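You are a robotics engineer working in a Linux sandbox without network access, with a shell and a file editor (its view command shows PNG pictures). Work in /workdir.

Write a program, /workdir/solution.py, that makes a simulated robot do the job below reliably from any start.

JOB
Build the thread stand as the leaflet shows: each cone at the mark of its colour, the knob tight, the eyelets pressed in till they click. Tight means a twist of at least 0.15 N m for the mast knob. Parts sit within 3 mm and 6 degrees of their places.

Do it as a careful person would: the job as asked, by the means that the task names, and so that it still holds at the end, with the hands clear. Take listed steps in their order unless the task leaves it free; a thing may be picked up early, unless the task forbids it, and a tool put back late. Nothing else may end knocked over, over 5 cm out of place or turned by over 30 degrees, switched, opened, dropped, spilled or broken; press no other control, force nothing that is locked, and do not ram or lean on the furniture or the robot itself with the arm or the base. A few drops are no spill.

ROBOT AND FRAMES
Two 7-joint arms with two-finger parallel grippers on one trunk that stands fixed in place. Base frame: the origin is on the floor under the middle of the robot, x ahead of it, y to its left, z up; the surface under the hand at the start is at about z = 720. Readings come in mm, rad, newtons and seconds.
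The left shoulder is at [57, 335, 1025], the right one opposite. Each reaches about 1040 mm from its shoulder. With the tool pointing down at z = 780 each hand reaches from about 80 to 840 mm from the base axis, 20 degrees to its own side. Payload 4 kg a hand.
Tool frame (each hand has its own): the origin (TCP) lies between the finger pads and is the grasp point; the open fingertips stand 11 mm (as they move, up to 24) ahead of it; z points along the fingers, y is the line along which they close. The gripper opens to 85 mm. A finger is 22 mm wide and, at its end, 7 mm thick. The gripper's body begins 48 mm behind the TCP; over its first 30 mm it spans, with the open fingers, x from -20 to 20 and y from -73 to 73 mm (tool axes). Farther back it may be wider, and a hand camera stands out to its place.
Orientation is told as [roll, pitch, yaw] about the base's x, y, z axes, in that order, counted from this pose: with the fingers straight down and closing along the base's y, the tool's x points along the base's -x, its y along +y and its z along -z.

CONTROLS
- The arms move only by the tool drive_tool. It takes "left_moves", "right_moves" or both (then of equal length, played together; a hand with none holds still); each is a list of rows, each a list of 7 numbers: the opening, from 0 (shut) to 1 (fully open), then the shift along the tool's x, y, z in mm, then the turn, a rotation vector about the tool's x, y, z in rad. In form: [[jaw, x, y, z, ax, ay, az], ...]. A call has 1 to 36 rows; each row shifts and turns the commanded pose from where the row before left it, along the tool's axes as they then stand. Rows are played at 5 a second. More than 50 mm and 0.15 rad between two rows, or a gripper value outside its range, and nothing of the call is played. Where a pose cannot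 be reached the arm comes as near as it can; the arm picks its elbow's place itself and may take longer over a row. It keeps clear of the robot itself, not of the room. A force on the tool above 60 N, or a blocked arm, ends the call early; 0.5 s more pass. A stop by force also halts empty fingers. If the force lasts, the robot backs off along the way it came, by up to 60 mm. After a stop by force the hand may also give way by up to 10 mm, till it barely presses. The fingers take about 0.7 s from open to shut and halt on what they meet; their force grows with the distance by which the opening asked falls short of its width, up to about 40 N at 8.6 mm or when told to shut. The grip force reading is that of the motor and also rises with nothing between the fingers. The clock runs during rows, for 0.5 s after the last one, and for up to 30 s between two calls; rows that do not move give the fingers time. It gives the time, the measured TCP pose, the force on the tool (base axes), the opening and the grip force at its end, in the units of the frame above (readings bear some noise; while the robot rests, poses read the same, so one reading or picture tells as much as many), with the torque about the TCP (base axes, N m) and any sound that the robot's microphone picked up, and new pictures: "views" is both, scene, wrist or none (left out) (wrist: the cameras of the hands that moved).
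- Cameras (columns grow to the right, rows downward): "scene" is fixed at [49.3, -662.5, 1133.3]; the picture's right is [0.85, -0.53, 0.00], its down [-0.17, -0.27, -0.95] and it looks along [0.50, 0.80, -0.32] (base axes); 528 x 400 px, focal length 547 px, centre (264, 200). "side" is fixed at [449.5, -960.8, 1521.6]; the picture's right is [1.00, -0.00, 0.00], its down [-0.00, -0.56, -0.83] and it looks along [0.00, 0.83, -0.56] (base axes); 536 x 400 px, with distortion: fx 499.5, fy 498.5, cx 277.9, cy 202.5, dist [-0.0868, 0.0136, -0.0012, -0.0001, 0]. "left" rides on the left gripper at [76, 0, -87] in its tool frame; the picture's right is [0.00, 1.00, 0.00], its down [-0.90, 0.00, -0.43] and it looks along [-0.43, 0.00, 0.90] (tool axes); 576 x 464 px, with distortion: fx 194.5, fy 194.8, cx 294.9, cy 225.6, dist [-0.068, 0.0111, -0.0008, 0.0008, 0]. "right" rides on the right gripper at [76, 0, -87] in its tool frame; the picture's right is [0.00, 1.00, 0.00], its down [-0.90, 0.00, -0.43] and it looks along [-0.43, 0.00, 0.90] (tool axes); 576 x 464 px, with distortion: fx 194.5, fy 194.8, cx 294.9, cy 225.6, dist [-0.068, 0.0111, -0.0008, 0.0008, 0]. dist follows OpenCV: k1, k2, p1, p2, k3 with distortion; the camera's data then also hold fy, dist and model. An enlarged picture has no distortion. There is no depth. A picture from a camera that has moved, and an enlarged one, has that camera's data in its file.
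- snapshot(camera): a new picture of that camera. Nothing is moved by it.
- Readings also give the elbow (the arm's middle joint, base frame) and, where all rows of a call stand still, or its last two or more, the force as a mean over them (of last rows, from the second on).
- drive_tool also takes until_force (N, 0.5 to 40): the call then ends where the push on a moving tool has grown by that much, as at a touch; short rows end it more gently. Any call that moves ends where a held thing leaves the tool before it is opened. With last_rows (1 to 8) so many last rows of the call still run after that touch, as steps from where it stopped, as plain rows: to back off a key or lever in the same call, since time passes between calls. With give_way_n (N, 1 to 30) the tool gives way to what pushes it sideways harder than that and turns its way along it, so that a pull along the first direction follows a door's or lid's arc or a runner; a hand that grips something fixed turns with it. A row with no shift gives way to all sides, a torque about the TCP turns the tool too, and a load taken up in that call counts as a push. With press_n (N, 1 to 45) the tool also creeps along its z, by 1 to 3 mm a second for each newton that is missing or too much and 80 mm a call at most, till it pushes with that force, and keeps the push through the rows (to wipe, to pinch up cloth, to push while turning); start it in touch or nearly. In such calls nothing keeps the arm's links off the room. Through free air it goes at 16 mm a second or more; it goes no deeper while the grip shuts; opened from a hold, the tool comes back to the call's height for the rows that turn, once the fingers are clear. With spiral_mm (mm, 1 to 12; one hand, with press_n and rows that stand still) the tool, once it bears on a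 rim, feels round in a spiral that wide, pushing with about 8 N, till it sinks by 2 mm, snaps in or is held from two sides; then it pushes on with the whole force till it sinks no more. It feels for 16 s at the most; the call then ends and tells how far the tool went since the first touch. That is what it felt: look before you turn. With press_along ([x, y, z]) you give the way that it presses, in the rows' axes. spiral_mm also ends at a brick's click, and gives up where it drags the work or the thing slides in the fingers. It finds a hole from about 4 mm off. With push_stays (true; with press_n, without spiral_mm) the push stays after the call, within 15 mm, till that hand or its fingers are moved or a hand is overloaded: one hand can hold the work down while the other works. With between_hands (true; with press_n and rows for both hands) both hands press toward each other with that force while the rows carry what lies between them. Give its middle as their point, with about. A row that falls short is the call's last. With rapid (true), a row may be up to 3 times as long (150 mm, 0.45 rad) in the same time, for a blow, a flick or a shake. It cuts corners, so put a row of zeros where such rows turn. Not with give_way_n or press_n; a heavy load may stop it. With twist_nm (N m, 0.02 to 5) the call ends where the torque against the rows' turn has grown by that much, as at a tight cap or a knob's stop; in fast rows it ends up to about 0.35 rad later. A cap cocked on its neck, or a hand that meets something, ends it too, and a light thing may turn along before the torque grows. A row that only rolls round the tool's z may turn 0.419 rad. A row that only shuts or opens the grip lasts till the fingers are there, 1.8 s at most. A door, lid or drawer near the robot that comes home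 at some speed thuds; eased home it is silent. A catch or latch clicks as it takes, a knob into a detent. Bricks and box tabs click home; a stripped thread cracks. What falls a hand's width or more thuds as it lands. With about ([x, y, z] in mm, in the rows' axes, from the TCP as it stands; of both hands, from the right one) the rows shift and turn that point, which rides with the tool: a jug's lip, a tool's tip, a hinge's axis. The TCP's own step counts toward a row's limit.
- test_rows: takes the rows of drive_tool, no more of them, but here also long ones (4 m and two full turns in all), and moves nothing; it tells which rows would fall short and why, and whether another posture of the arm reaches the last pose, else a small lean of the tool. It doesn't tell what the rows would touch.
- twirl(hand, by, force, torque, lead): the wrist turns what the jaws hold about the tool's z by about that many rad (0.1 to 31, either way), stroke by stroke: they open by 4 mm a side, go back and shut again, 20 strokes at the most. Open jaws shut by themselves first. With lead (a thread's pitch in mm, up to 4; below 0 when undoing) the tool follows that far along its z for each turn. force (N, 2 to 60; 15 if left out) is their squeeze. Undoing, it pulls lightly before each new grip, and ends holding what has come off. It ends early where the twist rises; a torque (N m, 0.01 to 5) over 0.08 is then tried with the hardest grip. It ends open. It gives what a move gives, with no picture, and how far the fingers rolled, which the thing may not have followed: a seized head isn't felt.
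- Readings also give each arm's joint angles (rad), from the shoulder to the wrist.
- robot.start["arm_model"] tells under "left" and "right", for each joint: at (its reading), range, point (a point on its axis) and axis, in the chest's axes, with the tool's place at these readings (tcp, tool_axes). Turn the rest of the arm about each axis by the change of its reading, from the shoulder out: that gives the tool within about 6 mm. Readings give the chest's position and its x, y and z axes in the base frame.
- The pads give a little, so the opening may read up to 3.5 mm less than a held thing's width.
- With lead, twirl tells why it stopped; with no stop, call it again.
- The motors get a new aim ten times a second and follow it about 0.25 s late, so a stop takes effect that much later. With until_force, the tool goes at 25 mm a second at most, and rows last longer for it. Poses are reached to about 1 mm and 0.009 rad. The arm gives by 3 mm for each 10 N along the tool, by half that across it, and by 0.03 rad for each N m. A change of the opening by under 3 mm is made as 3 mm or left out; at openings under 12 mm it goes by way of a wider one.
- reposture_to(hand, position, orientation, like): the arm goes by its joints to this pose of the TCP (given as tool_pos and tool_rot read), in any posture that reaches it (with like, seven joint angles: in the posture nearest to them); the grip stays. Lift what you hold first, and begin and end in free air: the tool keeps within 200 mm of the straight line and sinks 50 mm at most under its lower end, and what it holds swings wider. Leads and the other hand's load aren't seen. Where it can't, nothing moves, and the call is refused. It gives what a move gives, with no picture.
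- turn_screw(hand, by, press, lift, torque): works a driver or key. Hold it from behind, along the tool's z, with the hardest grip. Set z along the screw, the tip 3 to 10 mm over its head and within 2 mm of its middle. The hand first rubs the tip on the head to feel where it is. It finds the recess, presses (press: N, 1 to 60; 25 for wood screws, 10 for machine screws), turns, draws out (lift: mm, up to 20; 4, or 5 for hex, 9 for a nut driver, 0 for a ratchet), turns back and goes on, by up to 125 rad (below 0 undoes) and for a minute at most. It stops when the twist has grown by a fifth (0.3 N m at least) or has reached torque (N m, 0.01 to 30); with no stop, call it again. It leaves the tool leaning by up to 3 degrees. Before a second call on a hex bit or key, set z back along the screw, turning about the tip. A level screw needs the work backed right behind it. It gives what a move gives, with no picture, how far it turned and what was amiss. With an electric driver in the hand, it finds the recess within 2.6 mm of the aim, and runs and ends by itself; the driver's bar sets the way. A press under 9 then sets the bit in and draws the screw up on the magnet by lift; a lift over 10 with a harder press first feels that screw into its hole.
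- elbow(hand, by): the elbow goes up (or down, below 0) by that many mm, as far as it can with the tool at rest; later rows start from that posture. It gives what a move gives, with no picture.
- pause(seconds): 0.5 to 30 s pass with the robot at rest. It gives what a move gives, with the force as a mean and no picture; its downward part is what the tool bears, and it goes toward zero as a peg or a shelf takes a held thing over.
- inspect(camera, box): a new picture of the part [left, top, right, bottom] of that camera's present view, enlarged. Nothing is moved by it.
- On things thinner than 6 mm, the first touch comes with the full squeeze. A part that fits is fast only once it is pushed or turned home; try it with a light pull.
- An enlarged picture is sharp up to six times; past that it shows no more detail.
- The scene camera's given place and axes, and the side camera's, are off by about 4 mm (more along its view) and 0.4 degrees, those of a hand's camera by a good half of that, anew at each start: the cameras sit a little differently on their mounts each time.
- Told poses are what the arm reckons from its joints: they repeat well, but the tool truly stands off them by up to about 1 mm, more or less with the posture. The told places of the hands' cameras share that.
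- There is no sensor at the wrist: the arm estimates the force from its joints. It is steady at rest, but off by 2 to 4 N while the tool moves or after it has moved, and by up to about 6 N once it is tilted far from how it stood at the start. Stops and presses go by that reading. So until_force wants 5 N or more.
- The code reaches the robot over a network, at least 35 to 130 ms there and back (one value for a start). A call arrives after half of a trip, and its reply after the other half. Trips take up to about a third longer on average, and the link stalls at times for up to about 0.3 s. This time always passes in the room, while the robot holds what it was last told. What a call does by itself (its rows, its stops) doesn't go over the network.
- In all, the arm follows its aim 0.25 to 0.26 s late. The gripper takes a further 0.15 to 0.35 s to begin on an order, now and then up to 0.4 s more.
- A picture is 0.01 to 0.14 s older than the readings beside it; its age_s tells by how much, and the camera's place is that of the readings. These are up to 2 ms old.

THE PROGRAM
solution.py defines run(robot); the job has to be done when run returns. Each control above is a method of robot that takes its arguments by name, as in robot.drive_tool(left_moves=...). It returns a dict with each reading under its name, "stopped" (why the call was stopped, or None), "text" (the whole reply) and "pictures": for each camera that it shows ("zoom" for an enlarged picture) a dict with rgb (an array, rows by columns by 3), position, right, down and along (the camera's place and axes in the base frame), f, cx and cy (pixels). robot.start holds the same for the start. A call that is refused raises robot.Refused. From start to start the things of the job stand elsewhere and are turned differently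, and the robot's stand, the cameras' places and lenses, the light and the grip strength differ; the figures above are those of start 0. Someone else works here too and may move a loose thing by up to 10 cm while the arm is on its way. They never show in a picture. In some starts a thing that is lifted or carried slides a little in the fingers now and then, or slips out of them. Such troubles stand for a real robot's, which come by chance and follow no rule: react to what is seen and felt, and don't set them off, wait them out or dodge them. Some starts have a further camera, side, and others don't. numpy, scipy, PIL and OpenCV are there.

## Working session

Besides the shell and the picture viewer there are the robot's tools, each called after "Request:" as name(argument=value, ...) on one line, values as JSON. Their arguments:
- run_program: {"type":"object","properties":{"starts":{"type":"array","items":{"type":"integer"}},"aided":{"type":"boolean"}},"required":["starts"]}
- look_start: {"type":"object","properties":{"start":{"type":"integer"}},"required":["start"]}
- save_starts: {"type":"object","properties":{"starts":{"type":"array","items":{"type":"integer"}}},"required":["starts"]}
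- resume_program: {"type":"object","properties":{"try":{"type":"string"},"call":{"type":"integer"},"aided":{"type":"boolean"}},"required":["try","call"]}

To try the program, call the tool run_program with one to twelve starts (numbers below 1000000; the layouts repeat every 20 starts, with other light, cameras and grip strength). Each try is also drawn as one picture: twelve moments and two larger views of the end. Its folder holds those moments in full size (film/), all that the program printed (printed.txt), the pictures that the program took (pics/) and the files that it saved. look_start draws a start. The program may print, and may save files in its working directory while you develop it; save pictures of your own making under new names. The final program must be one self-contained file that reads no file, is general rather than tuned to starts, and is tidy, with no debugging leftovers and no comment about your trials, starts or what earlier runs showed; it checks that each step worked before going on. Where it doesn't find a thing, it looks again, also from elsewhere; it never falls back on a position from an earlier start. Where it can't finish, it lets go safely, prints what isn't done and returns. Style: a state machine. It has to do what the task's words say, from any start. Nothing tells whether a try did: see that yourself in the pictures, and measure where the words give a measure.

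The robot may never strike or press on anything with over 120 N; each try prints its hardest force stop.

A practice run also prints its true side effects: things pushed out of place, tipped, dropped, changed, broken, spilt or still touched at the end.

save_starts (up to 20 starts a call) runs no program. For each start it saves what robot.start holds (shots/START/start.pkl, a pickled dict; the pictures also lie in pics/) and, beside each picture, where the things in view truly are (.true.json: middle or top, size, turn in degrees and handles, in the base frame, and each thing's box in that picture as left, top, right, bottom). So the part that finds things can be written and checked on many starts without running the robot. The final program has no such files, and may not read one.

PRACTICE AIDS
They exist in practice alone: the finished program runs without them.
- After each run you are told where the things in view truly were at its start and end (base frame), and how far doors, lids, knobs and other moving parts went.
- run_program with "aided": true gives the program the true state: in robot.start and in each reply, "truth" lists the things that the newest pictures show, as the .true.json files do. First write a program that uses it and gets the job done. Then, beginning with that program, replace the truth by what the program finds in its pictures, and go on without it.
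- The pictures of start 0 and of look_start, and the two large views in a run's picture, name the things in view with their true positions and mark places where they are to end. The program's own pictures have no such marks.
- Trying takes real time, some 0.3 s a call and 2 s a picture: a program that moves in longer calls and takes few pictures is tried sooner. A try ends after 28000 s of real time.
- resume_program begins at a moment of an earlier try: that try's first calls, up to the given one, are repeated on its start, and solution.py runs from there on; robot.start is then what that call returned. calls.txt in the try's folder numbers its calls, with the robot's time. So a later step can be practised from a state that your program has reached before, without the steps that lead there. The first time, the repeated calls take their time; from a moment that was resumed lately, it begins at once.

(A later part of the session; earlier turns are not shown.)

```bash
cd /workdir/dev; ls; wc -l p*.py dbg.py mock.py; cat build.sh; ls ../runs 2>/dev/null | tail -8
```

```text
build.sh
c1.py
c10.py
c2.py
c3.py
c4.py
c5.py
c6.py
c7.py
c8.py
c9.py
dbg.py
e1.py
e2.py
e3.py
e4.py
kin.py
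lens2.pkl
lib0.py
lint.py
mock.py
old
ortho.py
p1_geom.py
p2_models.py
p2_pieces.py
p3_vision.py
p4_hand.py
p5_chart.py
p6_scene.py
p7_plan.py
p8_job.py
r.py
res.py
show.py
sv.py
t1.py
t2.py
t3.py
t4.py
t5.py
t6.py
tools.py
x1.py
x2.py
x3.py
  104 p1_geom.py
  136 p2_models.py
   90 p2_pieces.py
  212 p3_vision.py
  247 p4_hand.py
  111 p5_chart.py
  117 p6_scene.py
  159 p7_plan.py
  669 p8_job.py
  128 dbg.py
   68 mock.py
 2041 total
#!/bin/bash
cd /workdir/dev
cat p1_geom.py p2_pieces.py p2_models.py p3_vision.py p4_hand.py p5_chart.py p6_scene.py p7_plan.py p8_job.py > /workdir/solution.py
if [ "$1" != final ]; then
  [ -n "$1" ] && cat "$@" >> /workdir/solution.py
  cat dbg.py >> /workdir/solution.py
fi
python3 -c "import ast;ast.parse(open('/workdir/solution.py').read())"; python3 -m pyflakes /workdir/solution.py 2>/dev/null | head
011_start2
012_start2
013_start2
014_start2
015_start0
015_start10
015_start15
015_start3
```

```bash
cd /workdir/dev; cat p1_geom.py p2_pieces.py p2_models.py
```

```text
"""Builds the thread stand: pads, holders, cones, masts, guide arm, knob and eyelets.

Lengths are in mm, angles in rad, forces in N; places are in the robot's base frame
unless a name says otherwise.
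"""
import functools
import itertools

import cv2
import numpy as np
from scipy import ndimage
from scipy.spatial import ConvexHull
from scipy.spatial.transform import Rotation

TABLE = 720.0
UP = np.array([0.0, 0.0, 1.0])
TOOL_DOWN = np.diag([-1.0, 1.0, -1.0])
SIDE = {"left": 1, "right": -1}
deg = np.radians


class Trouble(Exception):
    """A step did not work; it may work when it is tried again."""


class Dropped(Trouble):
    """The part has left the fingers."""


class GiveUp(Exception):
    """The job cannot be carried on."""


# ---------------------------------------------------------------- poses

def turn(vector):
    """The matrix of a rotation vector."""
    return cv2.Rodrigues(np.asarray(vector, float))[0]


def turn_vector(matrix):
    return Rotation.from_matrix(matrix).as_rotvec()


def wrap(angle, period=2 * np.pi):
    return (angle + period / 2) % period - period / 2


def vec(x, y, z=0.0):
    return np.array([x, y, z], float)


def heading(angle):
    return vec(np.cos(angle), np.sin(angle))


class Pose:
    """A place p and axes R (as columns)."""

    def __init__(self, p=(0, 0, 0), R=None):
        self.p = np.array(p, float)
        self.R = np.eye(3) if R is None else np.array(R, float)

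    @staticmethod
    def upright(p, yaw=0.0):
        return Pose(p, turn(UP * yaw))

    @staticmethod
    def tool(p, yaw):
        """A tool that points straight down."""
        return Pose(p, turn(UP * yaw) @ TOOL_DOWN)

    def __call__(self, points):
        return np.asarray(points, float) @ self.R.T + self.p

    def __matmul__(self, other):
        return Pose(self(other.p), self.R @ other.R)

    def inverse(self):
        return Pose(-self.R.T @ self.p, self.R.T)

    def moved(self, shift):
        return Pose(self.p + shift, self.R)

    def raised(self, height):
        return self.moved(UP * height)

    def nudged(self, change):
        """Shifted by change[:3] and turned by change[3:], both in the outer axes."""
        return Pose(self.p + change[:3], turn(change[3:]) @ self.R)

    def distance(self, other):
        """How far apart two poses are, a turn counting as it moves a point 100 mm away."""
        return float(np.linalg.norm(self.p - other.p) + 100 * np.linalg.norm(turn_vector(self.R.T @ other.R)))

    @property
    def yaw(self):
        return float(np.arctan2(-self.R[0, 1], self.R[1, 1]))

    @property
    def tilt(self):
        """How far the z axis is from pointing up."""
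        return float(np.arccos(np.clip(self.R[2, 2], -1, 1)))


# ---------------------------------------------------------------- convex shapes

# The way in which red, green and blue change at the edge of a patch of each colour.
SHADES = {None: (0, 0, 0), "metal": (0, 0, 0), "grey": (-0.5, -0.2, 0.4), "dark": (-0.33, -0.33, -0.33),
          "hole": (-0.33, -0.33, -0.33), "white": (-0.1, 0.1, 0.7), "red": (0.6, -0.6, 0.0), "yellow": (0.3, 0.3, -0.6),
          "blue": (-0.6, 0.0, 0.6), "green": (-0.6, 0.6, 0.0)}


class Piece:
    """A convex piece of a model.

    Outlines that lie against a solid of their own or a higher layer do not show. A flat
    piece shows only from the side that it faces. A piece of weight 0 is not looked for.
    """

    def __init__(self, corners, colour=None, layer=0, weight=1.0, facing=UP):
        self.corners = np.asarray(corners, float)
        self.solid = np.ptp(self.corners @ facing) > 1e-6
        self.colour, self.layer, self.weight, self.facing = colour, layer, weight, facing

    def planes(self):
        few = self.corners[::3] if len(self.corners) >= 96 else self.corners
        return np.unique(ConvexHull(few).equations.round(5), axis=0)

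    def skin(self, spacing):
        """Points spread over the surface."""
        points = []
        for a, b, c in self.corners[ConvexHull(self.corners).simplices]:
            count = int(np.ceil(max(map(np.linalg.norm, (b - a, c - a, c - b))) / spacing))
            u, v = np.array([(i, j) for i in range(count + 1) for j in range(count + 1 - i)]).T / count
            points.append(a + u[:, None] * (b - a) + v[:, None] * (c - a))
        points = np.vstack([self.corners, *points])
        return points[np.unique(np.round(points / spacing), axis=0, return_index=True)[1]]


class Solid:
    """A solid piece at its place in the room."""

    def __init__(self, piece, pose):
        self.corners = pose(piece.corners)
        self.low, self.high = self.corners.min(0), self.corners.max(0)
        self.normals = piece.planes[:, :3] @ pose.R.T
        self.offsets = piece.planes[:, 3] - self.normals @ pose.p

    def gap(self, points, limit):
        """About how far the nearest of the points is, up to a limit; below 0 if it is inside."""
        near = points[np.all((points > self.low - limit) & (points < self.high + limit), axis=1)]
        return min(limit, (near @ self.normals.T + self.offsets).max(1).min()) if len(near) else limit

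    def hides(self, eye, points, margin=1.0):
        """Which of the points lie behind it."""
        rays = points - eye
        length = np.linalg.norm(rays, axis=1)
        rate = rays / length[:, None] @ self.normals.T
        when = (margin - self.normals @ eye - self.offsets) / np.where(np.abs(rate) < 1e-9, 1e-9, rate)
        enter = np.where(rate < 0, when, 0).max(1, initial=0)
        leave = np.where(rate < 0, np.inf, when).min(1)
        return enter < np.minimum(leave, length - 2.5 * margin)


def solids_of(model, pose):
    return [Solid(piece, pose) for piece in model if piece.solid]


def circle(radius, z, x=0.0, y=0.0, count=48):
    angles = np.linspace(0, 2 * np.pi, count, endpoint=False)
    return np.column_stack([x + radius * np.cos(angles), y + radius * np.sin(angles), np.full(count, z)])


def oblong(depth, width, z, x=0.0, y=0.0, corner=0.0):
    signs = ((1, 1), (-1, 1), (-1, -1), (1, -1))
    return np.vstack([circle(corner, z, x + a * (depth / 2 - corner), y + b * (width / 2 - corner),
                             16 if corner else 1) for a, b in signs])


def drum(*rings, x=0.0, y=0.0):
    """A round solid from the radius and height of its rings."""
    return np.vstack([circle(radius, z, x, y) for radius, z in rings])


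def post(*squares):
    """A square solid from the width and height of its sections."""
    return np.vstack([oblong(width, width, z) for width, z in squares])


def block(depth, width, low, high, x=0.0, y=0.0):
    return np.vstack([oblong(depth, width, low, x, y), oblong(depth, width, high, x, y)])


# ---------------------------------------------------------------- the parts

PITCH = 78.0
PLATE = 14.0
SPINDLE_TOP = 84.0
SOCKET_X, SOCKET_TOP = 54.0, 54.0
PAD_HEIGHT = 8.6
ROWS = (-PITCH, 0.0, PITCH)
THREADS = ("yellow", "red", "blue")


class Kind:
    """A kind of part. Its model stands on z = 0 as it does in the finished stand.

    grip is the height of the TCP over the foot when it is held, width what the fingers then
    span, and period the turn after which it looks the same (0: it is round). A reversible
    part has two ends that are alike.
    """

    def __init__(self, name, model, grip=0.0, width=0.0, period=0.0, reversible=False, probes=None):
        self.name, self.model, self.probes = name, model, probes
        self.grip, self.width, self.period, self.reversible = grip, width, period, reversible
        self.corners = np.vstack([piece.corners for piece in model])
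        self.height = self.corners[:, 2].max()

    def skin(self):
        return np.vstack([piece.skin(7.0) for piece in self.model if piece.solid])

    def symmetries(self):
        """The poses, in its own axes, in which the part is the same."""
        spins = [Pose.upright((0, 0, 0), yaw) for yaw in np.arange(0, 2 * np.pi - 1e-6, self.period or deg(15))]
        flip = Pose(UP * self.height, turn((0, np.pi, 0)))
        return spins + [flip @ spin for spin in spins if self.reversible]

    def rests(self):
        """The poses in which it can lie on a level surface at the origin, the upright one first."""
        solid = [piece.corners for piece in self.model if piece.solid]
        centre = np.average([c.mean(0) for c in solid], axis=0, weights=[ConvexHull(c).volume for c in solid])
        outline = self.corners[:, ::2].round(3)
        outline = outline[ConvexHull(outline).vertices]
        poses = [Pose()]
        for a, b in zip(outline, np.roll(outline, -1, 0)):
            length, angle = np.linalg.norm(b - a), np.arctan2(*(b - a)[::-1])
            if length > 6 and 1 < (centre[::2] - a) @ (b - a) / length < length - 1 and abs(angle) > 0.1:
                lying = Pose(R=turn((0, angle, 0)))
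                poses.append(lying.moved(-vec(lying(centre)[0], 0, lying(self.corners)[:, 2].min())))
        return [pose for pose in poses if not (self.reversible and pose.tilt > 3)]

    def shaded(self):
        """The model in the hand's shade, where white and grey tell nothing."""
        return [Piece(piece.corners, None if piece.colour in ("white", "grey") else piece.colour,
                      piece.layer, piece.weight) for piece in self.model]


def base_kind(colours):
    """The base, about the foot of its middle spindle; x points to the socket."""
    model = [Piece(block(118, 240, 0, PLATE, 10.5), weight=0),
             Piece(block(24, 24, PLATE, SOCKET_TOP, SOCKET_X), layer=1, weight=0),
             Piece(oblong(24, 24, SOCKET_TOP, SOCKET_X), layer=2, weight=0.5)]
    for colour, y in zip(colours, ROWS):
        model += [Piece(oblong(12, 36, PLATE, -37, y, 2.5), colour, 1),
                  Piece(drum((3, PLATE), (3, SPINDLE_TOP - 2.5), (1.5, SPINDLE_TOP), y=y), layer=3, weight=0.5)]
    return Kind("base", model, period=2 * np.pi)


def guide_arm_kind(colours):
    """The guide arm, about the foot of its hub."""
    model = [Piece(block(24, 184, 0, 10, -SOCKET_X), "dark"), Piece(block(30, 24, 0, 10, -27), "dark"),
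             Piece(post((24, 0), (24, 20)), "dark"), Piece(oblong(8.2, 8.2, 19), "hole", 1, 0.5)]
    for colour, hole, dot in zip(colours, ROWS, (-60, -18, 60)):
        model += [Piece(circle(6, 10, -SOCKET_X, dot), colour, 1), Piece(circle(5, 9.5, -SOCKET_X, hole), "hole", 1, 0.5)]
    return Kind("guide arm", model, grip=26, width=24, period=2 * np.pi)


def cone_kind(colour):
    model = [Piece(drum((26.7, 2), (17.8, 97.5)), colour), Piece(drum((9.9, 97.5), (9.4, 108)), layer=1),
             Piece(circle(7.6, 108), "hole", 2)]
    return Kind(f"{colour} cone", model, grip=75, width=44)


PAD = Kind("pad", [Piece(drum((27, 0), (27, PAD_HEIGHT)), "grey"), Piece(circle(3.55, PAD_HEIGHT), "hole", 1)],
           grip=22.6, width=54, reversible=True)
HOLDER = Kind("cone holder", [Piece(drum((17.2, 0), (13.2, 40)), "white"), Piece(circle(3.45, 40), "hole", 1)],
              grip=38, width=31)
CONES = {colour: cone_kind(colour) for colour in THREADS}
LOWER_MAST = Kind("lower mast", [Piece(post((10, 0), (12, 1), (12, 119), (10, 120)), "metal"),
                                 Piece(oblong(11, 11, 119.5), layer=1, weight=0.5)],
                  grip=112, width=12, period=np.pi / 2, reversible=True)
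COUPLER = Kind("coupler", [Piece(post((23, 0), (23, 64)), "dark"), Piece(oblong(14.4, 14.4, 64), layer=1, weight=0.5)],
               grip=58, width=23, period=np.pi / 2, reversible=True)
UPPER_MAST = Kind("threaded mast", [Piece(post((10, 0), (12, 1), (12, 110)), "metal"),
                                    Piece(post((8, 110), (8, 129), (7, 129.5))),
                                    Piece(drum((2.8, 129.5), (2.8, 140.5), (2, 141.5)))],
                  grip=101, width=12, period=np.pi / 2)
KNOB = Kind("knob", [Piece(drum((13.9, 3.8), (13.9, 14.7)), "green"), Piece(circle(3.25, 14.7), "hole", 1),
                     Piece(drum((8, 0), (8, 3.8)), weight=0)], grip=26.5, width=27.5)
EYELET = Kind("eyelet", [Piece(drum((8, 9), (8, 17.5), (6.5, 19)), "white"),
                         Piece(drum((4, 0), (5, 1.5), (5, 9)), "white")], grip=35.5, width=16)
THREAD_PITCH = 1.0
THREAD_START = 5.7
# The guide arm in the base's axes, as its weight makes the mast lean.
SAGGING_ARM = Pose((SOCKET_X - 6.3, 0, 247.8), turn((0, deg(-3.5), 0)))

# The rack, about the foot of its first eyelet; x runs along it to the masts.
RACK_TOP = 32.0
RACK = Kind("rack", [Piece(block(206.5, 53.5, 0, RACK_TOP, 76.7), weight=0.3)], period=2 * np.pi)
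RACK_PLACES = [(EYELET, vec(x, 0, RACK_TOP - 9)) for x in (0, 35, 70)]
RACK_PLACES += [(LOWER_MAST, vec(111.5, 0, 7)), (UPPER_MAST, vec(157.5, 0, 7))]


def rack_with(places):
    """The rack as it looks with parts in it. Standing masts mirror the wood and have no colour."""
    parts = [Piece(piece.corners + place, piece.colour if kind is EYELET else None, piece.layer + 1, piece.weight)
             for kind, place in places for piece in kind.model if piece is not EYELET.model[1]]
    return Kind("rack", RACK.model + parts, period=2 * np.pi)


# The leaflet on its prop, about the middle of its foot.
LEAFLET = Kind("leaflet", [Piece([(x, y, z) for x, z in ((-2, 0), (150, 268), (190, 0)) for y in (-214, 214)])],
               period=2 * np.pi,
               probes=[("white", [(8, y, 15) for y in range(-200, 201, 25)], [(-9, y, 0) for y in range(-200, 201, 25)])]
               + [("white", [(x, side * 204, x * 1.75 + 2) for x in (5, 10, 15)],
                   [(x, side * 218, x * 1.75 + 2) for x in (0, 3, 6)]) for side in (1, -1)])

# The table with the wall behind it, about a point on its middle line.
TABLE_DEPTH = 590.0
ROOM = Kind("table", [Piece(block(100, 3000, 0, 1200, TABLE_DEPTH / 2 + 50)), Piece(block(TABLE_DEPTH, 3000, -40, 0))],
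            period=2 * np.pi,
            probes=[("wood", *[[(side * (TABLE_DEPTH / 2 + out), y, 0) for y in range(-300, 301, 20)] for out in (-7, 7)])
                    for side in (1, -1)])
```

```bash
cd /workdir/dev; cat p3_vision.py p4_hand.py
```

```text
# ---------------------------------------------------------------- pictures and model fits

LENS_SPREAD = np.array([2.0, 2.0, 2.0, 0.004, 0.004, 0.004])


class Lens:
    """A hand camera's told mount in the tool's axes, and how far its true pose is off that."""

    def __init__(self, mount):
        self.mount = mount
        self.error = Pose()


class View:
    """A picture from a hand's camera, with the camera's pose when it was taken."""

    def __init__(self, picture, lens):
        self.rgb = np.asarray(picture["rgb"], np.float32)
        axes = np.array([picture["right"], picture["down"], picture["along"]], float).T
        self.told = Pose(picture["position"], Rotation.from_matrix(axes).as_matrix())
        self.lens = lens
        self.f = np.array([picture["f"], picture.get("fy", picture["f"])], float)
        self.centre = np.array([picture["cx"], picture["cy"]], float)
        self.dist = picture.get("dist")
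        self.size = np.array(self.rgb.shape[1::-1])
        self.hand_solids = []
        self._smooth = {}

    @property
    def camera(self):
        return self.told @ self.lens.error

    @property
    def tool(self):
        return self.told @ self.lens.mount.inverse()

    def project(self, points, camera=None):
        camera = camera or self.camera
        local = (np.asarray(points, float) - camera.p) @ camera.R
        flat = np.clip(local[..., :2] / np.maximum(local[..., 2:], 1.0), -4, 4)
        if self.dist is not None:
            k1, k2, p1, p2 = self.dist[:4]
            x, y = flat[..., 0], flat[..., 1]
            r2 = x * x + y * y
            gain = 1 + k1 * r2 + k2 * r2 * r2
            flat = np.stack([x * gain + 2 * p1 * x * y + p2 * (r2 + 2 * x * x),
                             y * gain + 2 * p2 * x * y + p1 * (r2 + 2 * y * y)], -1)
        return flat * self.f + self.centre - 0.5

    def scale(self, point):
        """Pixels per mm at a point."""
        camera = self.camera
        return self.f[0] / max((point - camera.p) @ camera.R[:, 2], 20.0)

    def inside(self, pixels, margin=3):
        return np.all((pixels >= margin) & (pixels < self.size - 1 - margin), axis=-1)

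    def read(self, pixels, blur=0.0):
        """The colours at a two-dimensional array of pixel places."""
        blur = round(blur * 2) / 2
        if blur not in self._smooth:
            self._smooth[blur] = cv2.GaussianBlur(self.rgb, (0, 0), blur) if blur else self.rgb
        return cv2.remap(self._smooth[blur], pixels.astype(np.float32), None, cv2.INTER_LINEAR,
                         borderMode=cv2.BORDER_REPLICATE)

    def shows(self, points, solids=()):
        """Which points are in the picture, and behind neither the hand nor the solids."""
        eye = self.camera.p
        shown = self.inside(self.project(points))
        if shown.any():
            low, high = np.minimum(points.min(0), eye), np.maximum(points.max(0), eye)
            for solid in [*self.hand_solids, *solids]:
                if np.all(solid.low < high + 2) and np.all(solid.high > low - 2):
                    shown[shown] = ~solid.hides(eye, points[shown])
        return shown


class Edges:
    """Points along a model's outline as one view shows it, with their outward normals."""

    def __init__(self, view, model, pose, solids=()):
        self.view = view
        eye = pose.inverse()(view.camera.p)
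        pieces = [p for p in model if p.solid or p.facing @ (eye - p.corners[0]) > 0]
        flat = [view.project(pose(p.corners)).astype(np.float32) for p in pieces]
        rings = [cv2.convexHull(f, clockwise=False, returnPoints=False)[:, 0] for f in flat]
        rows = [(np.zeros((0, 3)), np.zeros((0, 2)), np.zeros((0, 3)), np.zeros(0))]
        for piece, pixels, ring in zip(pieces, flat, rings):
            if not piece.weight or len(ring) < 3:
                continue
            following = np.roll(ring, -1)
            sides = (pixels[following] - pixels[ring]).astype(float)
            length = np.linalg.norm(sides, axis=1) + 1e-9
            ends = np.cumsum(length)
            count = int(np.clip(ends[-1] / 4, 16, 140))
            along = (np.arange(count) + 0.5) * ends[-1] / count
            k = np.minimum(np.searchsorted(ends, along), len(ring) - 1)
            share = ((along - ends[k] + length[k]) / length[k])[:, None]
            points = piece.corners[ring[k]] * (1 - share) + piece.corners[following[k]] * share
            normals = sides[k][:, ::-1] * [1, -1] / length[k][:, None]
            outside = view.project(pose(points)) + normals * 0.7
            keep = np.ones(count, bool)
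            for cover, corners, outline in zip(pieces, flat, rings):
                if cover is not piece and cover.solid and cover.layer >= piece.layer:
                    keep &= ~within(corners[outline], outside)
            rows.append((points[keep], normals[keep], np.tile(SHADES[piece.colour], (keep.sum(), 1)),
                         np.full(keep.sum(), piece.weight)))
        columns = [np.concatenate(column) for column in zip(*rows)]
        shown = view.shows(pose(columns[0]), solids)
        self.points, self.normals, self.shades, self.weights = (column[shown] for column in columns)
        self.share = shown.mean() if len(shown) else 0.0

    def contrast(self, pixels, blur):
        """How clearly the expected edge shows at pixels (points x places x 2), and the colour step."""
        half = self.normals[:, None] * max(0.8, blur)
        inner, outer = self.view.read(pixels - half, blur), self.view.read(pixels + half, blur)
        change = inner - outer
        signed = np.any(self.shades != 0, axis=1)[:, None]
        step = np.where(signed, np.einsum("ijk,ik->ij", change, self.shades),
                        np.sqrt((change ** 2).mean(-1)))
        return step / ((inner + outer).mean(-1) / 2 + 40), step

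    def seek(self, pose, reach):
        """Finds where the picture's edges lie, within reach (pixels) along each normal."""
        start = self.view.project(pose(self.points))
        blur = float(np.clip(reach / 5, 1.0, 3.0))
        offsets = np.linspace(-reach, reach, 2 * int(min(reach * 2, 20)) + 1)
        clear, step = self.contrast(start[:, None] + offsets[:, None] * self.normals[:, None], blur)
        middle = step[:, 1:-1]
        peak = (middle >= step[:, :-2]) & (middle > step[:, 2:])
        merit = np.sqrt(np.maximum(clear[:, 1:-1], 0)) * np.exp(-(offsets[1:-1] / reach) ** 2) * peak
        best = merit.argmax(1) + 1
        row = np.arange(len(best))
        before, top, after = (step[row, best + k] for k in (-1, 0, 1))
        fine = np.clip(0.5 * (after - before) / np.maximum(2 * top - before - after, 1e-6), -1, 1)
        self.found = start + (offsets[best] + fine * (offsets[1] - offsets[0]))[:, None] * self.normals
        self.trust = np.clip((clear[row, best] - 0.01) / 0.05, 0, 1) * peak[row, best - 1]
        self.reach = np.full(len(best), reach)

    def misfit(self, pose):
        return ((self.view.project(pose(self.points)) - self.found) * self.normals).sum(1)


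def within(polygon, pixels):
    """Which pixels lie in a convex polygon, as cv2.convexHull orders it."""
    sides = np.roll(polygon, -1, 0) - polygon
    away = pixels[:, None] - polygon
    return np.all(sides[:, 0] * away[..., 1] - sides[:, 1] * away[..., 0] >= 0, axis=1)


def slide_to_match(views, model, pose, radius, solids=(), axes=np.eye(3)[:2]):
    """The best match of the outline when it is slid along two axes: score and pose."""
    sets = [e for e in (Edges(v, model, pose, solids) for v in views) if len(e.points) >= 10]
    if not sets:
        return 0.0, pose
    scales = [e.view.scale(pose(e.points.mean(0))) for e in sets]
    step = max(radius / 14, 1.0 / max(scales))
    line = np.arange(-np.ceil(radius / step), np.ceil(radius / step) + 1) * step
    shifts = np.stack(np.meshgrid(line, line), -1).reshape(-1, 2) @ axes
    score = 0.0
    for edges, scale in zip(sets, scales):
        pixels = edges.view.project(pose(edges.points)[:, None] + shifts)
        clear = edges.contrast(pixels, float(np.clip(step * scale * 0.7, 1, 4)))[0]
        score = score + edges.weights @ (np.tanh(clear / 0.12) * edges.view.inside(pixels))
    return float(score.max() / sum(e.weights.sum() for e in sets)), pose.moved(shifts[score.argmax()])


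def leeway(shifts, turns, axes=np.eye(3), lever=np.zeros(3)):
    """The ways in which a pose may be off: shifts along and turns about axes (columns).

    lever leads from the point that it turns about to its origin.
    """
    rows = [np.r_[axis * size, 0, 0, 0] for axis, size in zip(axes.T, shifts) if size]
    rows += [np.r_[np.cross(axis, lever), axis] * size for axis, size in zip(axes.T, turns) if size]
    return np.array(rows)


def fit(views, model, pose, ways, reach=3.0, solids=(), lens=None):
    """Fits a model's pose, and the error of a lens if one is given, to the edges in the views.

    Gives the pose and the share of the visible outline that the pictures bear out.
    """
    first, first_error = pose, lens and lens.error
    amount = np.zeros(len(ways) + (6 if lens else 0))

    def take(values):
        if lens:
            lens.error = first_error.nudged(values[-6:] * LENS_SPREAD)
        return first.nudged(values[:len(ways)] @ ways)

    def misfit(values):
        trial = take(values)
        return np.concatenate([e.misfit(trial) for e in sets])

    for span in np.geomspace(max(reach, 0.8), 0.8, 4).tolist() + [0.8]:
        sets = [e for e in (Edges(v, model, pose, solids) for v in views) if len(e.points) >= 8]
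        if not sets:
            return first, 0.0
        for edges in sets:
            edges.seek(pose, max(span * edges.view.scale(pose(edges.points.mean(0))), 2.5))
        limit, trust, weight = (np.concatenate(c) for c in zip(*[(e.reach, e.trust, e.weights) for e in sets]))
        miss = misfit(amount)
        slope = np.array([(misfit(amount + d) - miss) / 0.01 for d in np.eye(len(amount)) * 0.01]).T
        for _ in range(4):
            share = 0.25 * weight * trust / (1 + (miss / (0.25 * limit)) ** 2) / np.maximum(limit / 4, 1) ** 2
            normal = slope.T @ (slope * share[:, None]) + np.eye(len(amount))
            change = -np.linalg.solve(normal, slope.T @ (share * miss) + amount)
            amount, miss = amount + change, miss + slope @ change
        pose = take(amount)
    return pose, float(weight @ (trust * (np.abs(miss) < 0.5 * limit)) / weight.sum())

# ---------------------------------------------------------------- the hands

FULL_OPENING = 85.0
WRIST_LENGTH = 309.0
SHORTEST_ARM, LONGEST_ARM = 252.0, 728.0


def finger_length(opening):
    """How far the fingertips stand ahead of the TCP."""
    return float(np.interp(opening, (0, 12, 28, 40, 54, 70, 85), (24, 24.3, 23.5, 22.4, 20.2, 16.1, 11)))


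@functools.lru_cache
def hand_shape(opening):
    """The pieces of the hand that its camera can see, and points all over it, in the tool's axes."""
    tip, gap = finger_length(opening), opening / 2
    knuckle = 66 + 8 * opening / FULL_OPENING

    def limb(side, *sections):
        return Piece([(a * x, side * y, z) for x, near, far, z in sections for a in (1, -1) for y in (near, far)])

    seen = [Piece(block(42, 70, -80, -48))]
    for side in (1, -1):
        seen += [limb(side, (11, gap, gap + 7.5, tip), (11, gap, gap + 7.5, tip - 38)),
                 limb(side, (7, gap + 7, gap + 9, tip - 3), (9, gap + 5, gap + 15, tip - 38)),
                 limb(side, (15, gap + 2, gap + 28, tip - 37), (20, gap - 1, gap + 30, tip - 50), (20, 6, knuckle, -80))]
    rest = [drum((46, -142), (46, -78))[::4], drum((50, -355), (50, -142))[::4], block(44, 36, -122, -76, 80),
            block(30, 34, -128, -82, -52), block(60, 96, -182, -146, 56)]
    return seen, np.vstack([piece.skin(6.0) for piece in seen] + [Piece(c).skin(14.0) for c in rest])


class Arm:
    """The kinematics of one arm, from the robot's own description."""

    def __init__(self, model, chest, side):
        self.at = np.array(model["at"], float)
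        self.axes = np.array(model["axis"], float) @ chest.R.T
        self.axes /= np.linalg.norm(self.axes, axis=1)[:, None]
        self.points = chest(model["point"])
        self.tool = chest @ Pose(model["tcp"], np.array(model["tool_axes"]).T)
        self.shoulder = vec(*self.points[0][:2], self.points[1][2])
        self.side = side

    def bearing(self, place):
        return float(np.arctan2(place[1] - self.shoulder[1], place[0] - self.shoulder[0]))

    def length(self, tool):
        return np.linalg.norm(tool((0, 0, -WRIST_LENGTH)) - self.shoulder)

    def slack(self, tool):
        """How much farther the arm could stretch, or fold, than this pose needs."""
        length = self.length(tool)
        return min(LONGEST_ARM - length, length - SHORTEST_ARM)

    def headroom(self, tool):
        """How far the tool can rise from this pose."""
        wrist = tool((0, 0, -WRIST_LENGTH)) - self.shoulder
        return np.sqrt(max((LONGEST_ARM - 1) ** 2 - wrist[:2] @ wrist[:2], 0)) - wrist[2]

    def within_reach(self, tool):
        """The pose, drawn toward the shoulder as far as it has to be."""
        for _ in range(3):
            tool = tool.moved(heading(self.bearing(tool.p)) * min(LONGEST_ARM - 8 - self.length(tool), 0))
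        return tool

    def winding(self, tool):
        """The wrist's turn away from the end of its range, from 0 to a full turn."""
        return (self.side * (tool.yaw - self.bearing(tool.p))) % (2 * np.pi)

    def joints_for(self, tool):
        """Joint angles that reach a pose with the elbow up and a little outward."""
        angles = np.array([-self.side * self.bearing(tool.p), 0.7, -0.3, 1.3, 0, 1.2,
                           np.pi - self.winding(tool)])
        for _ in range(60):
            link, points, axes = Pose(), [], []
            for point, axis, change in zip(self.points, self.axes, angles - self.at):
                points.append(link(point))
                axes.append(link.R @ axis)
                swing = turn(axis * change)
                link = link @ Pose(point - swing @ point, swing)
            reached = link @ self.tool
            miss = np.r_[tool.p - reached.p, 300 * turn_vector(tool.R @ reached.R.T)]
            slope = np.vstack([np.cross(axes, reached.p - points).T, 300 * np.array(axes).T])
            slope[:, 2] = 0
            step = np.linalg.solve(slope.T @ slope + 25 * np.eye(7), slope.T @ miss)
            angles += step / max(1, np.abs(step).max() / 0.3)
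            angles[3] = max(angles[3], 0.1)
        angles[6] = np.clip(angles[6], -2.9, 2.9)
        return angles


class Hand:
    """One arm with its gripper and camera.

    aim is the pose that it was last told to take, load the thing in its fingers, and hold
    that thing's pose in the tool's axes.
    """

    def __init__(self, robot, name, readings):
        self.robot, self.name, self.side, self.readings = robot, name, SIDE[name], readings
        chest = Pose(readings["chest position"], np.array(readings["chest axes"]).T)
        self.arm = Arm(robot.start["arm_model"][name], chest, self.side)
        self.rest = Pose.tool((330, self.side * 420, 1060), self.side * deg(90))
        self.aim, self.bias = self.pose, Pose()
        self.jaw = float(np.clip(self.opening / FULL_OPENING, 0, 1))
        self.still = True
        self.load, self.hold, self.span = None, Pose(), 0.0
        self.lens = Lens(Pose())
        self.wide = View(robot.snapshot(camera=name)["pictures"][name], self.lens)
        self.lens.mount = self.pose.inverse() @ self.wide.told

    def reading(self, what):
        return self.readings[f"{self.name}_{what}"]

    @property
    def pose(self):
        angles = self.reading("tool_rot")
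        return Pose(self.reading("tool_pos"), Rotation.from_euler("xyz", angles).as_matrix() @ TOOL_DOWN)

    @property
    def seen(self):
        """The tool's pose among the things as its camera last placed them."""
        return self.pose @ self.bias

    @property
    def opening(self):
        return float(self.reading("width"))

    @property
    def force(self):
        return np.array(self.reading("force"), float)

    @property
    def torque(self):
        return np.array(self.reading("ft_torque"), float)

    @property
    def held(self):
        """The pose of the load."""
        return self.seen @ self.hold

    def note(self, reply):
        self.readings.update(reply)
        self.still = False
        return reply

    def pause(self, seconds=0.5):
        self.note(self.robot.pause(seconds=seconds))
        self.still = True
        self.mind_load()

    def mind_load(self, stopped=None):
        if self.load and (self.opening < self.span - 6 or "left the tool" in (stopped or "")):
            self.load = None
            raise Dropped("the part left the fingers")

    def play(self, rows, **options):
        """Plays rows of shifts and turns; gives the reason if they were stopped."""
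        for first in range(0, len(rows), 36):
            moves = [[self.jaw, *map(float, row)] for row in rows[first:first + 36]]
            reply = self.note(self.robot.drive_tool(**{f"{self.name}_moves": moves}, **options))
            if reply["stopped"]:
                return reply["stopped"]
        return None

    def follow(self, poses, step=45.0, **options):
        """Moves through poses in straight lines; gives the reason if it was stopped."""
        rows, here = [], self.aim
        for there in poses:
            swing, shift = turn_vector(here.R.T @ there.R), there.p - here.p
            most = 0.41 if np.abs(swing[:2]).max() + np.abs(shift @ here.R)[:2].max() < 1e-6 else 0.145
            count = int(max(1, np.ceil(np.linalg.norm(shift) / step), np.ceil(np.linalg.norm(swing) / most)))
            for k in range(count):
                axes = here.R @ turn(swing * k / count)
                rows.append(np.r_[axes.T @ shift / count, swing / count].round(7))
            here = there
        stopped = self.play(rows, **options)
        self.aim = self.pose if stopped else here
        self.mind_load(stopped)
        return stopped

    def go(self, poses, step=45.0):
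        """Moves through free air."""
        if self.follow(poses, step) or self.pose.distance(self.aim) > 10:
            self.aim = self.pose
            raise Trouble(f"the {self.name} hand did not get to its place")

    def shift(self, shift, step=45.0, **options):
        return self.follow([self.aim.moved(shift)], step, **options)

    def rise(self, height):
        self.shift(UP * np.clip(self.arm.headroom(self.aim) + 3, 0, height), 10.0)

    def settle(self, tool, point=(0, 0, 0), within=0.5):
        """Goes a short way to a pose and makes up for what a point of the tool then falls short."""
        for attempt in range(5):
            if not self.still:
                self.pause()
            if self.pose.distance(self.aim) > 3.5:
                self.aim = self.pose
            here = self.seen
            miss, swing = tool(point) - here(point), np.linalg.norm(turn_vector(here.R.T @ tool.R))
            if np.linalg.norm(miss * (1, 1, 0.5)) < within + 0.08 * attempt and swing < 0.015:
                return
            afar = swing >= 0.015 or np.linalg.norm(miss) > 1.5
            self.go([self.aim @ here.inverse() @ tool if afar else self.aim.moved(0.7 * miss)], 15.0)
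        self.pause()

    def open_to(self, opening):
        self.load = None
        self.jaw = float(np.clip(opening / FULL_OPENING, 0, 1))
        self.play([np.zeros(6)])

    def unwind(self, tool):
        """Goes to a pose by the joints, in the working posture."""
        angles = Rotation.from_matrix(tool.R @ TOOL_DOWN).as_euler("xyz")
        self.note(self.robot.reposture_to(hand=self.name, position=tool.p.tolist(), orientation=angles.tolist(),
                                          like=self.arm.joints_for(tool).tolist()))
        self.aim = tool

    def camera_over(self, place, height, yaw):
        """The upright tool pose, as near as the arm reaches, that has the camera over a place."""
        tool = Pose.tool(vec(place[0], place[1], height), yaw)
        return self.arm.within_reach(tool.moved(-(tool.R @ self.lens.mount.p) * (1, 1, 0)))

    def view(self, picture):
        view = View(picture, self.lens)
        view.hand_solids = solids_of(hand_shape(round(self.opening))[0], view.tool)
        self.bias = self.pose.inverse() @ view.tool
        return view

    def look(self, points=None, margin=8.0):
        """A picture: the whole view, or enlarged to hold the points and a margin (mm) round them."""
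        if not self.still:
            self.pause()
        if points is None:
            return self.view(self.robot.snapshot(camera=self.name)["pictures"][self.name])
        camera = self.pose @ self.lens.mount @ self.lens.error
        around = np.asarray(points, float).reshape(-1, 1, 3) + margin * np.vstack([np.eye(3), -np.eye(3)])
        pixels = self.wide.project(around.reshape(-1, 3), camera)
        size = self.wide.size
        low, high = np.clip(pixels.min(0), 0, size), np.clip(pixels.max(0), 0, size)
        half = size * np.clip(((high - low) / size).max(), 1 / 6, 0.95) / 2
        middle = np.clip((low + high) / 2, half, size - half)
        box = [int(round(v)) for v in (*(middle - half), *(middle + half))]
        return self.view(self.robot.inspect(camera=self.name, box=box)["pictures"]["zoom"])
```

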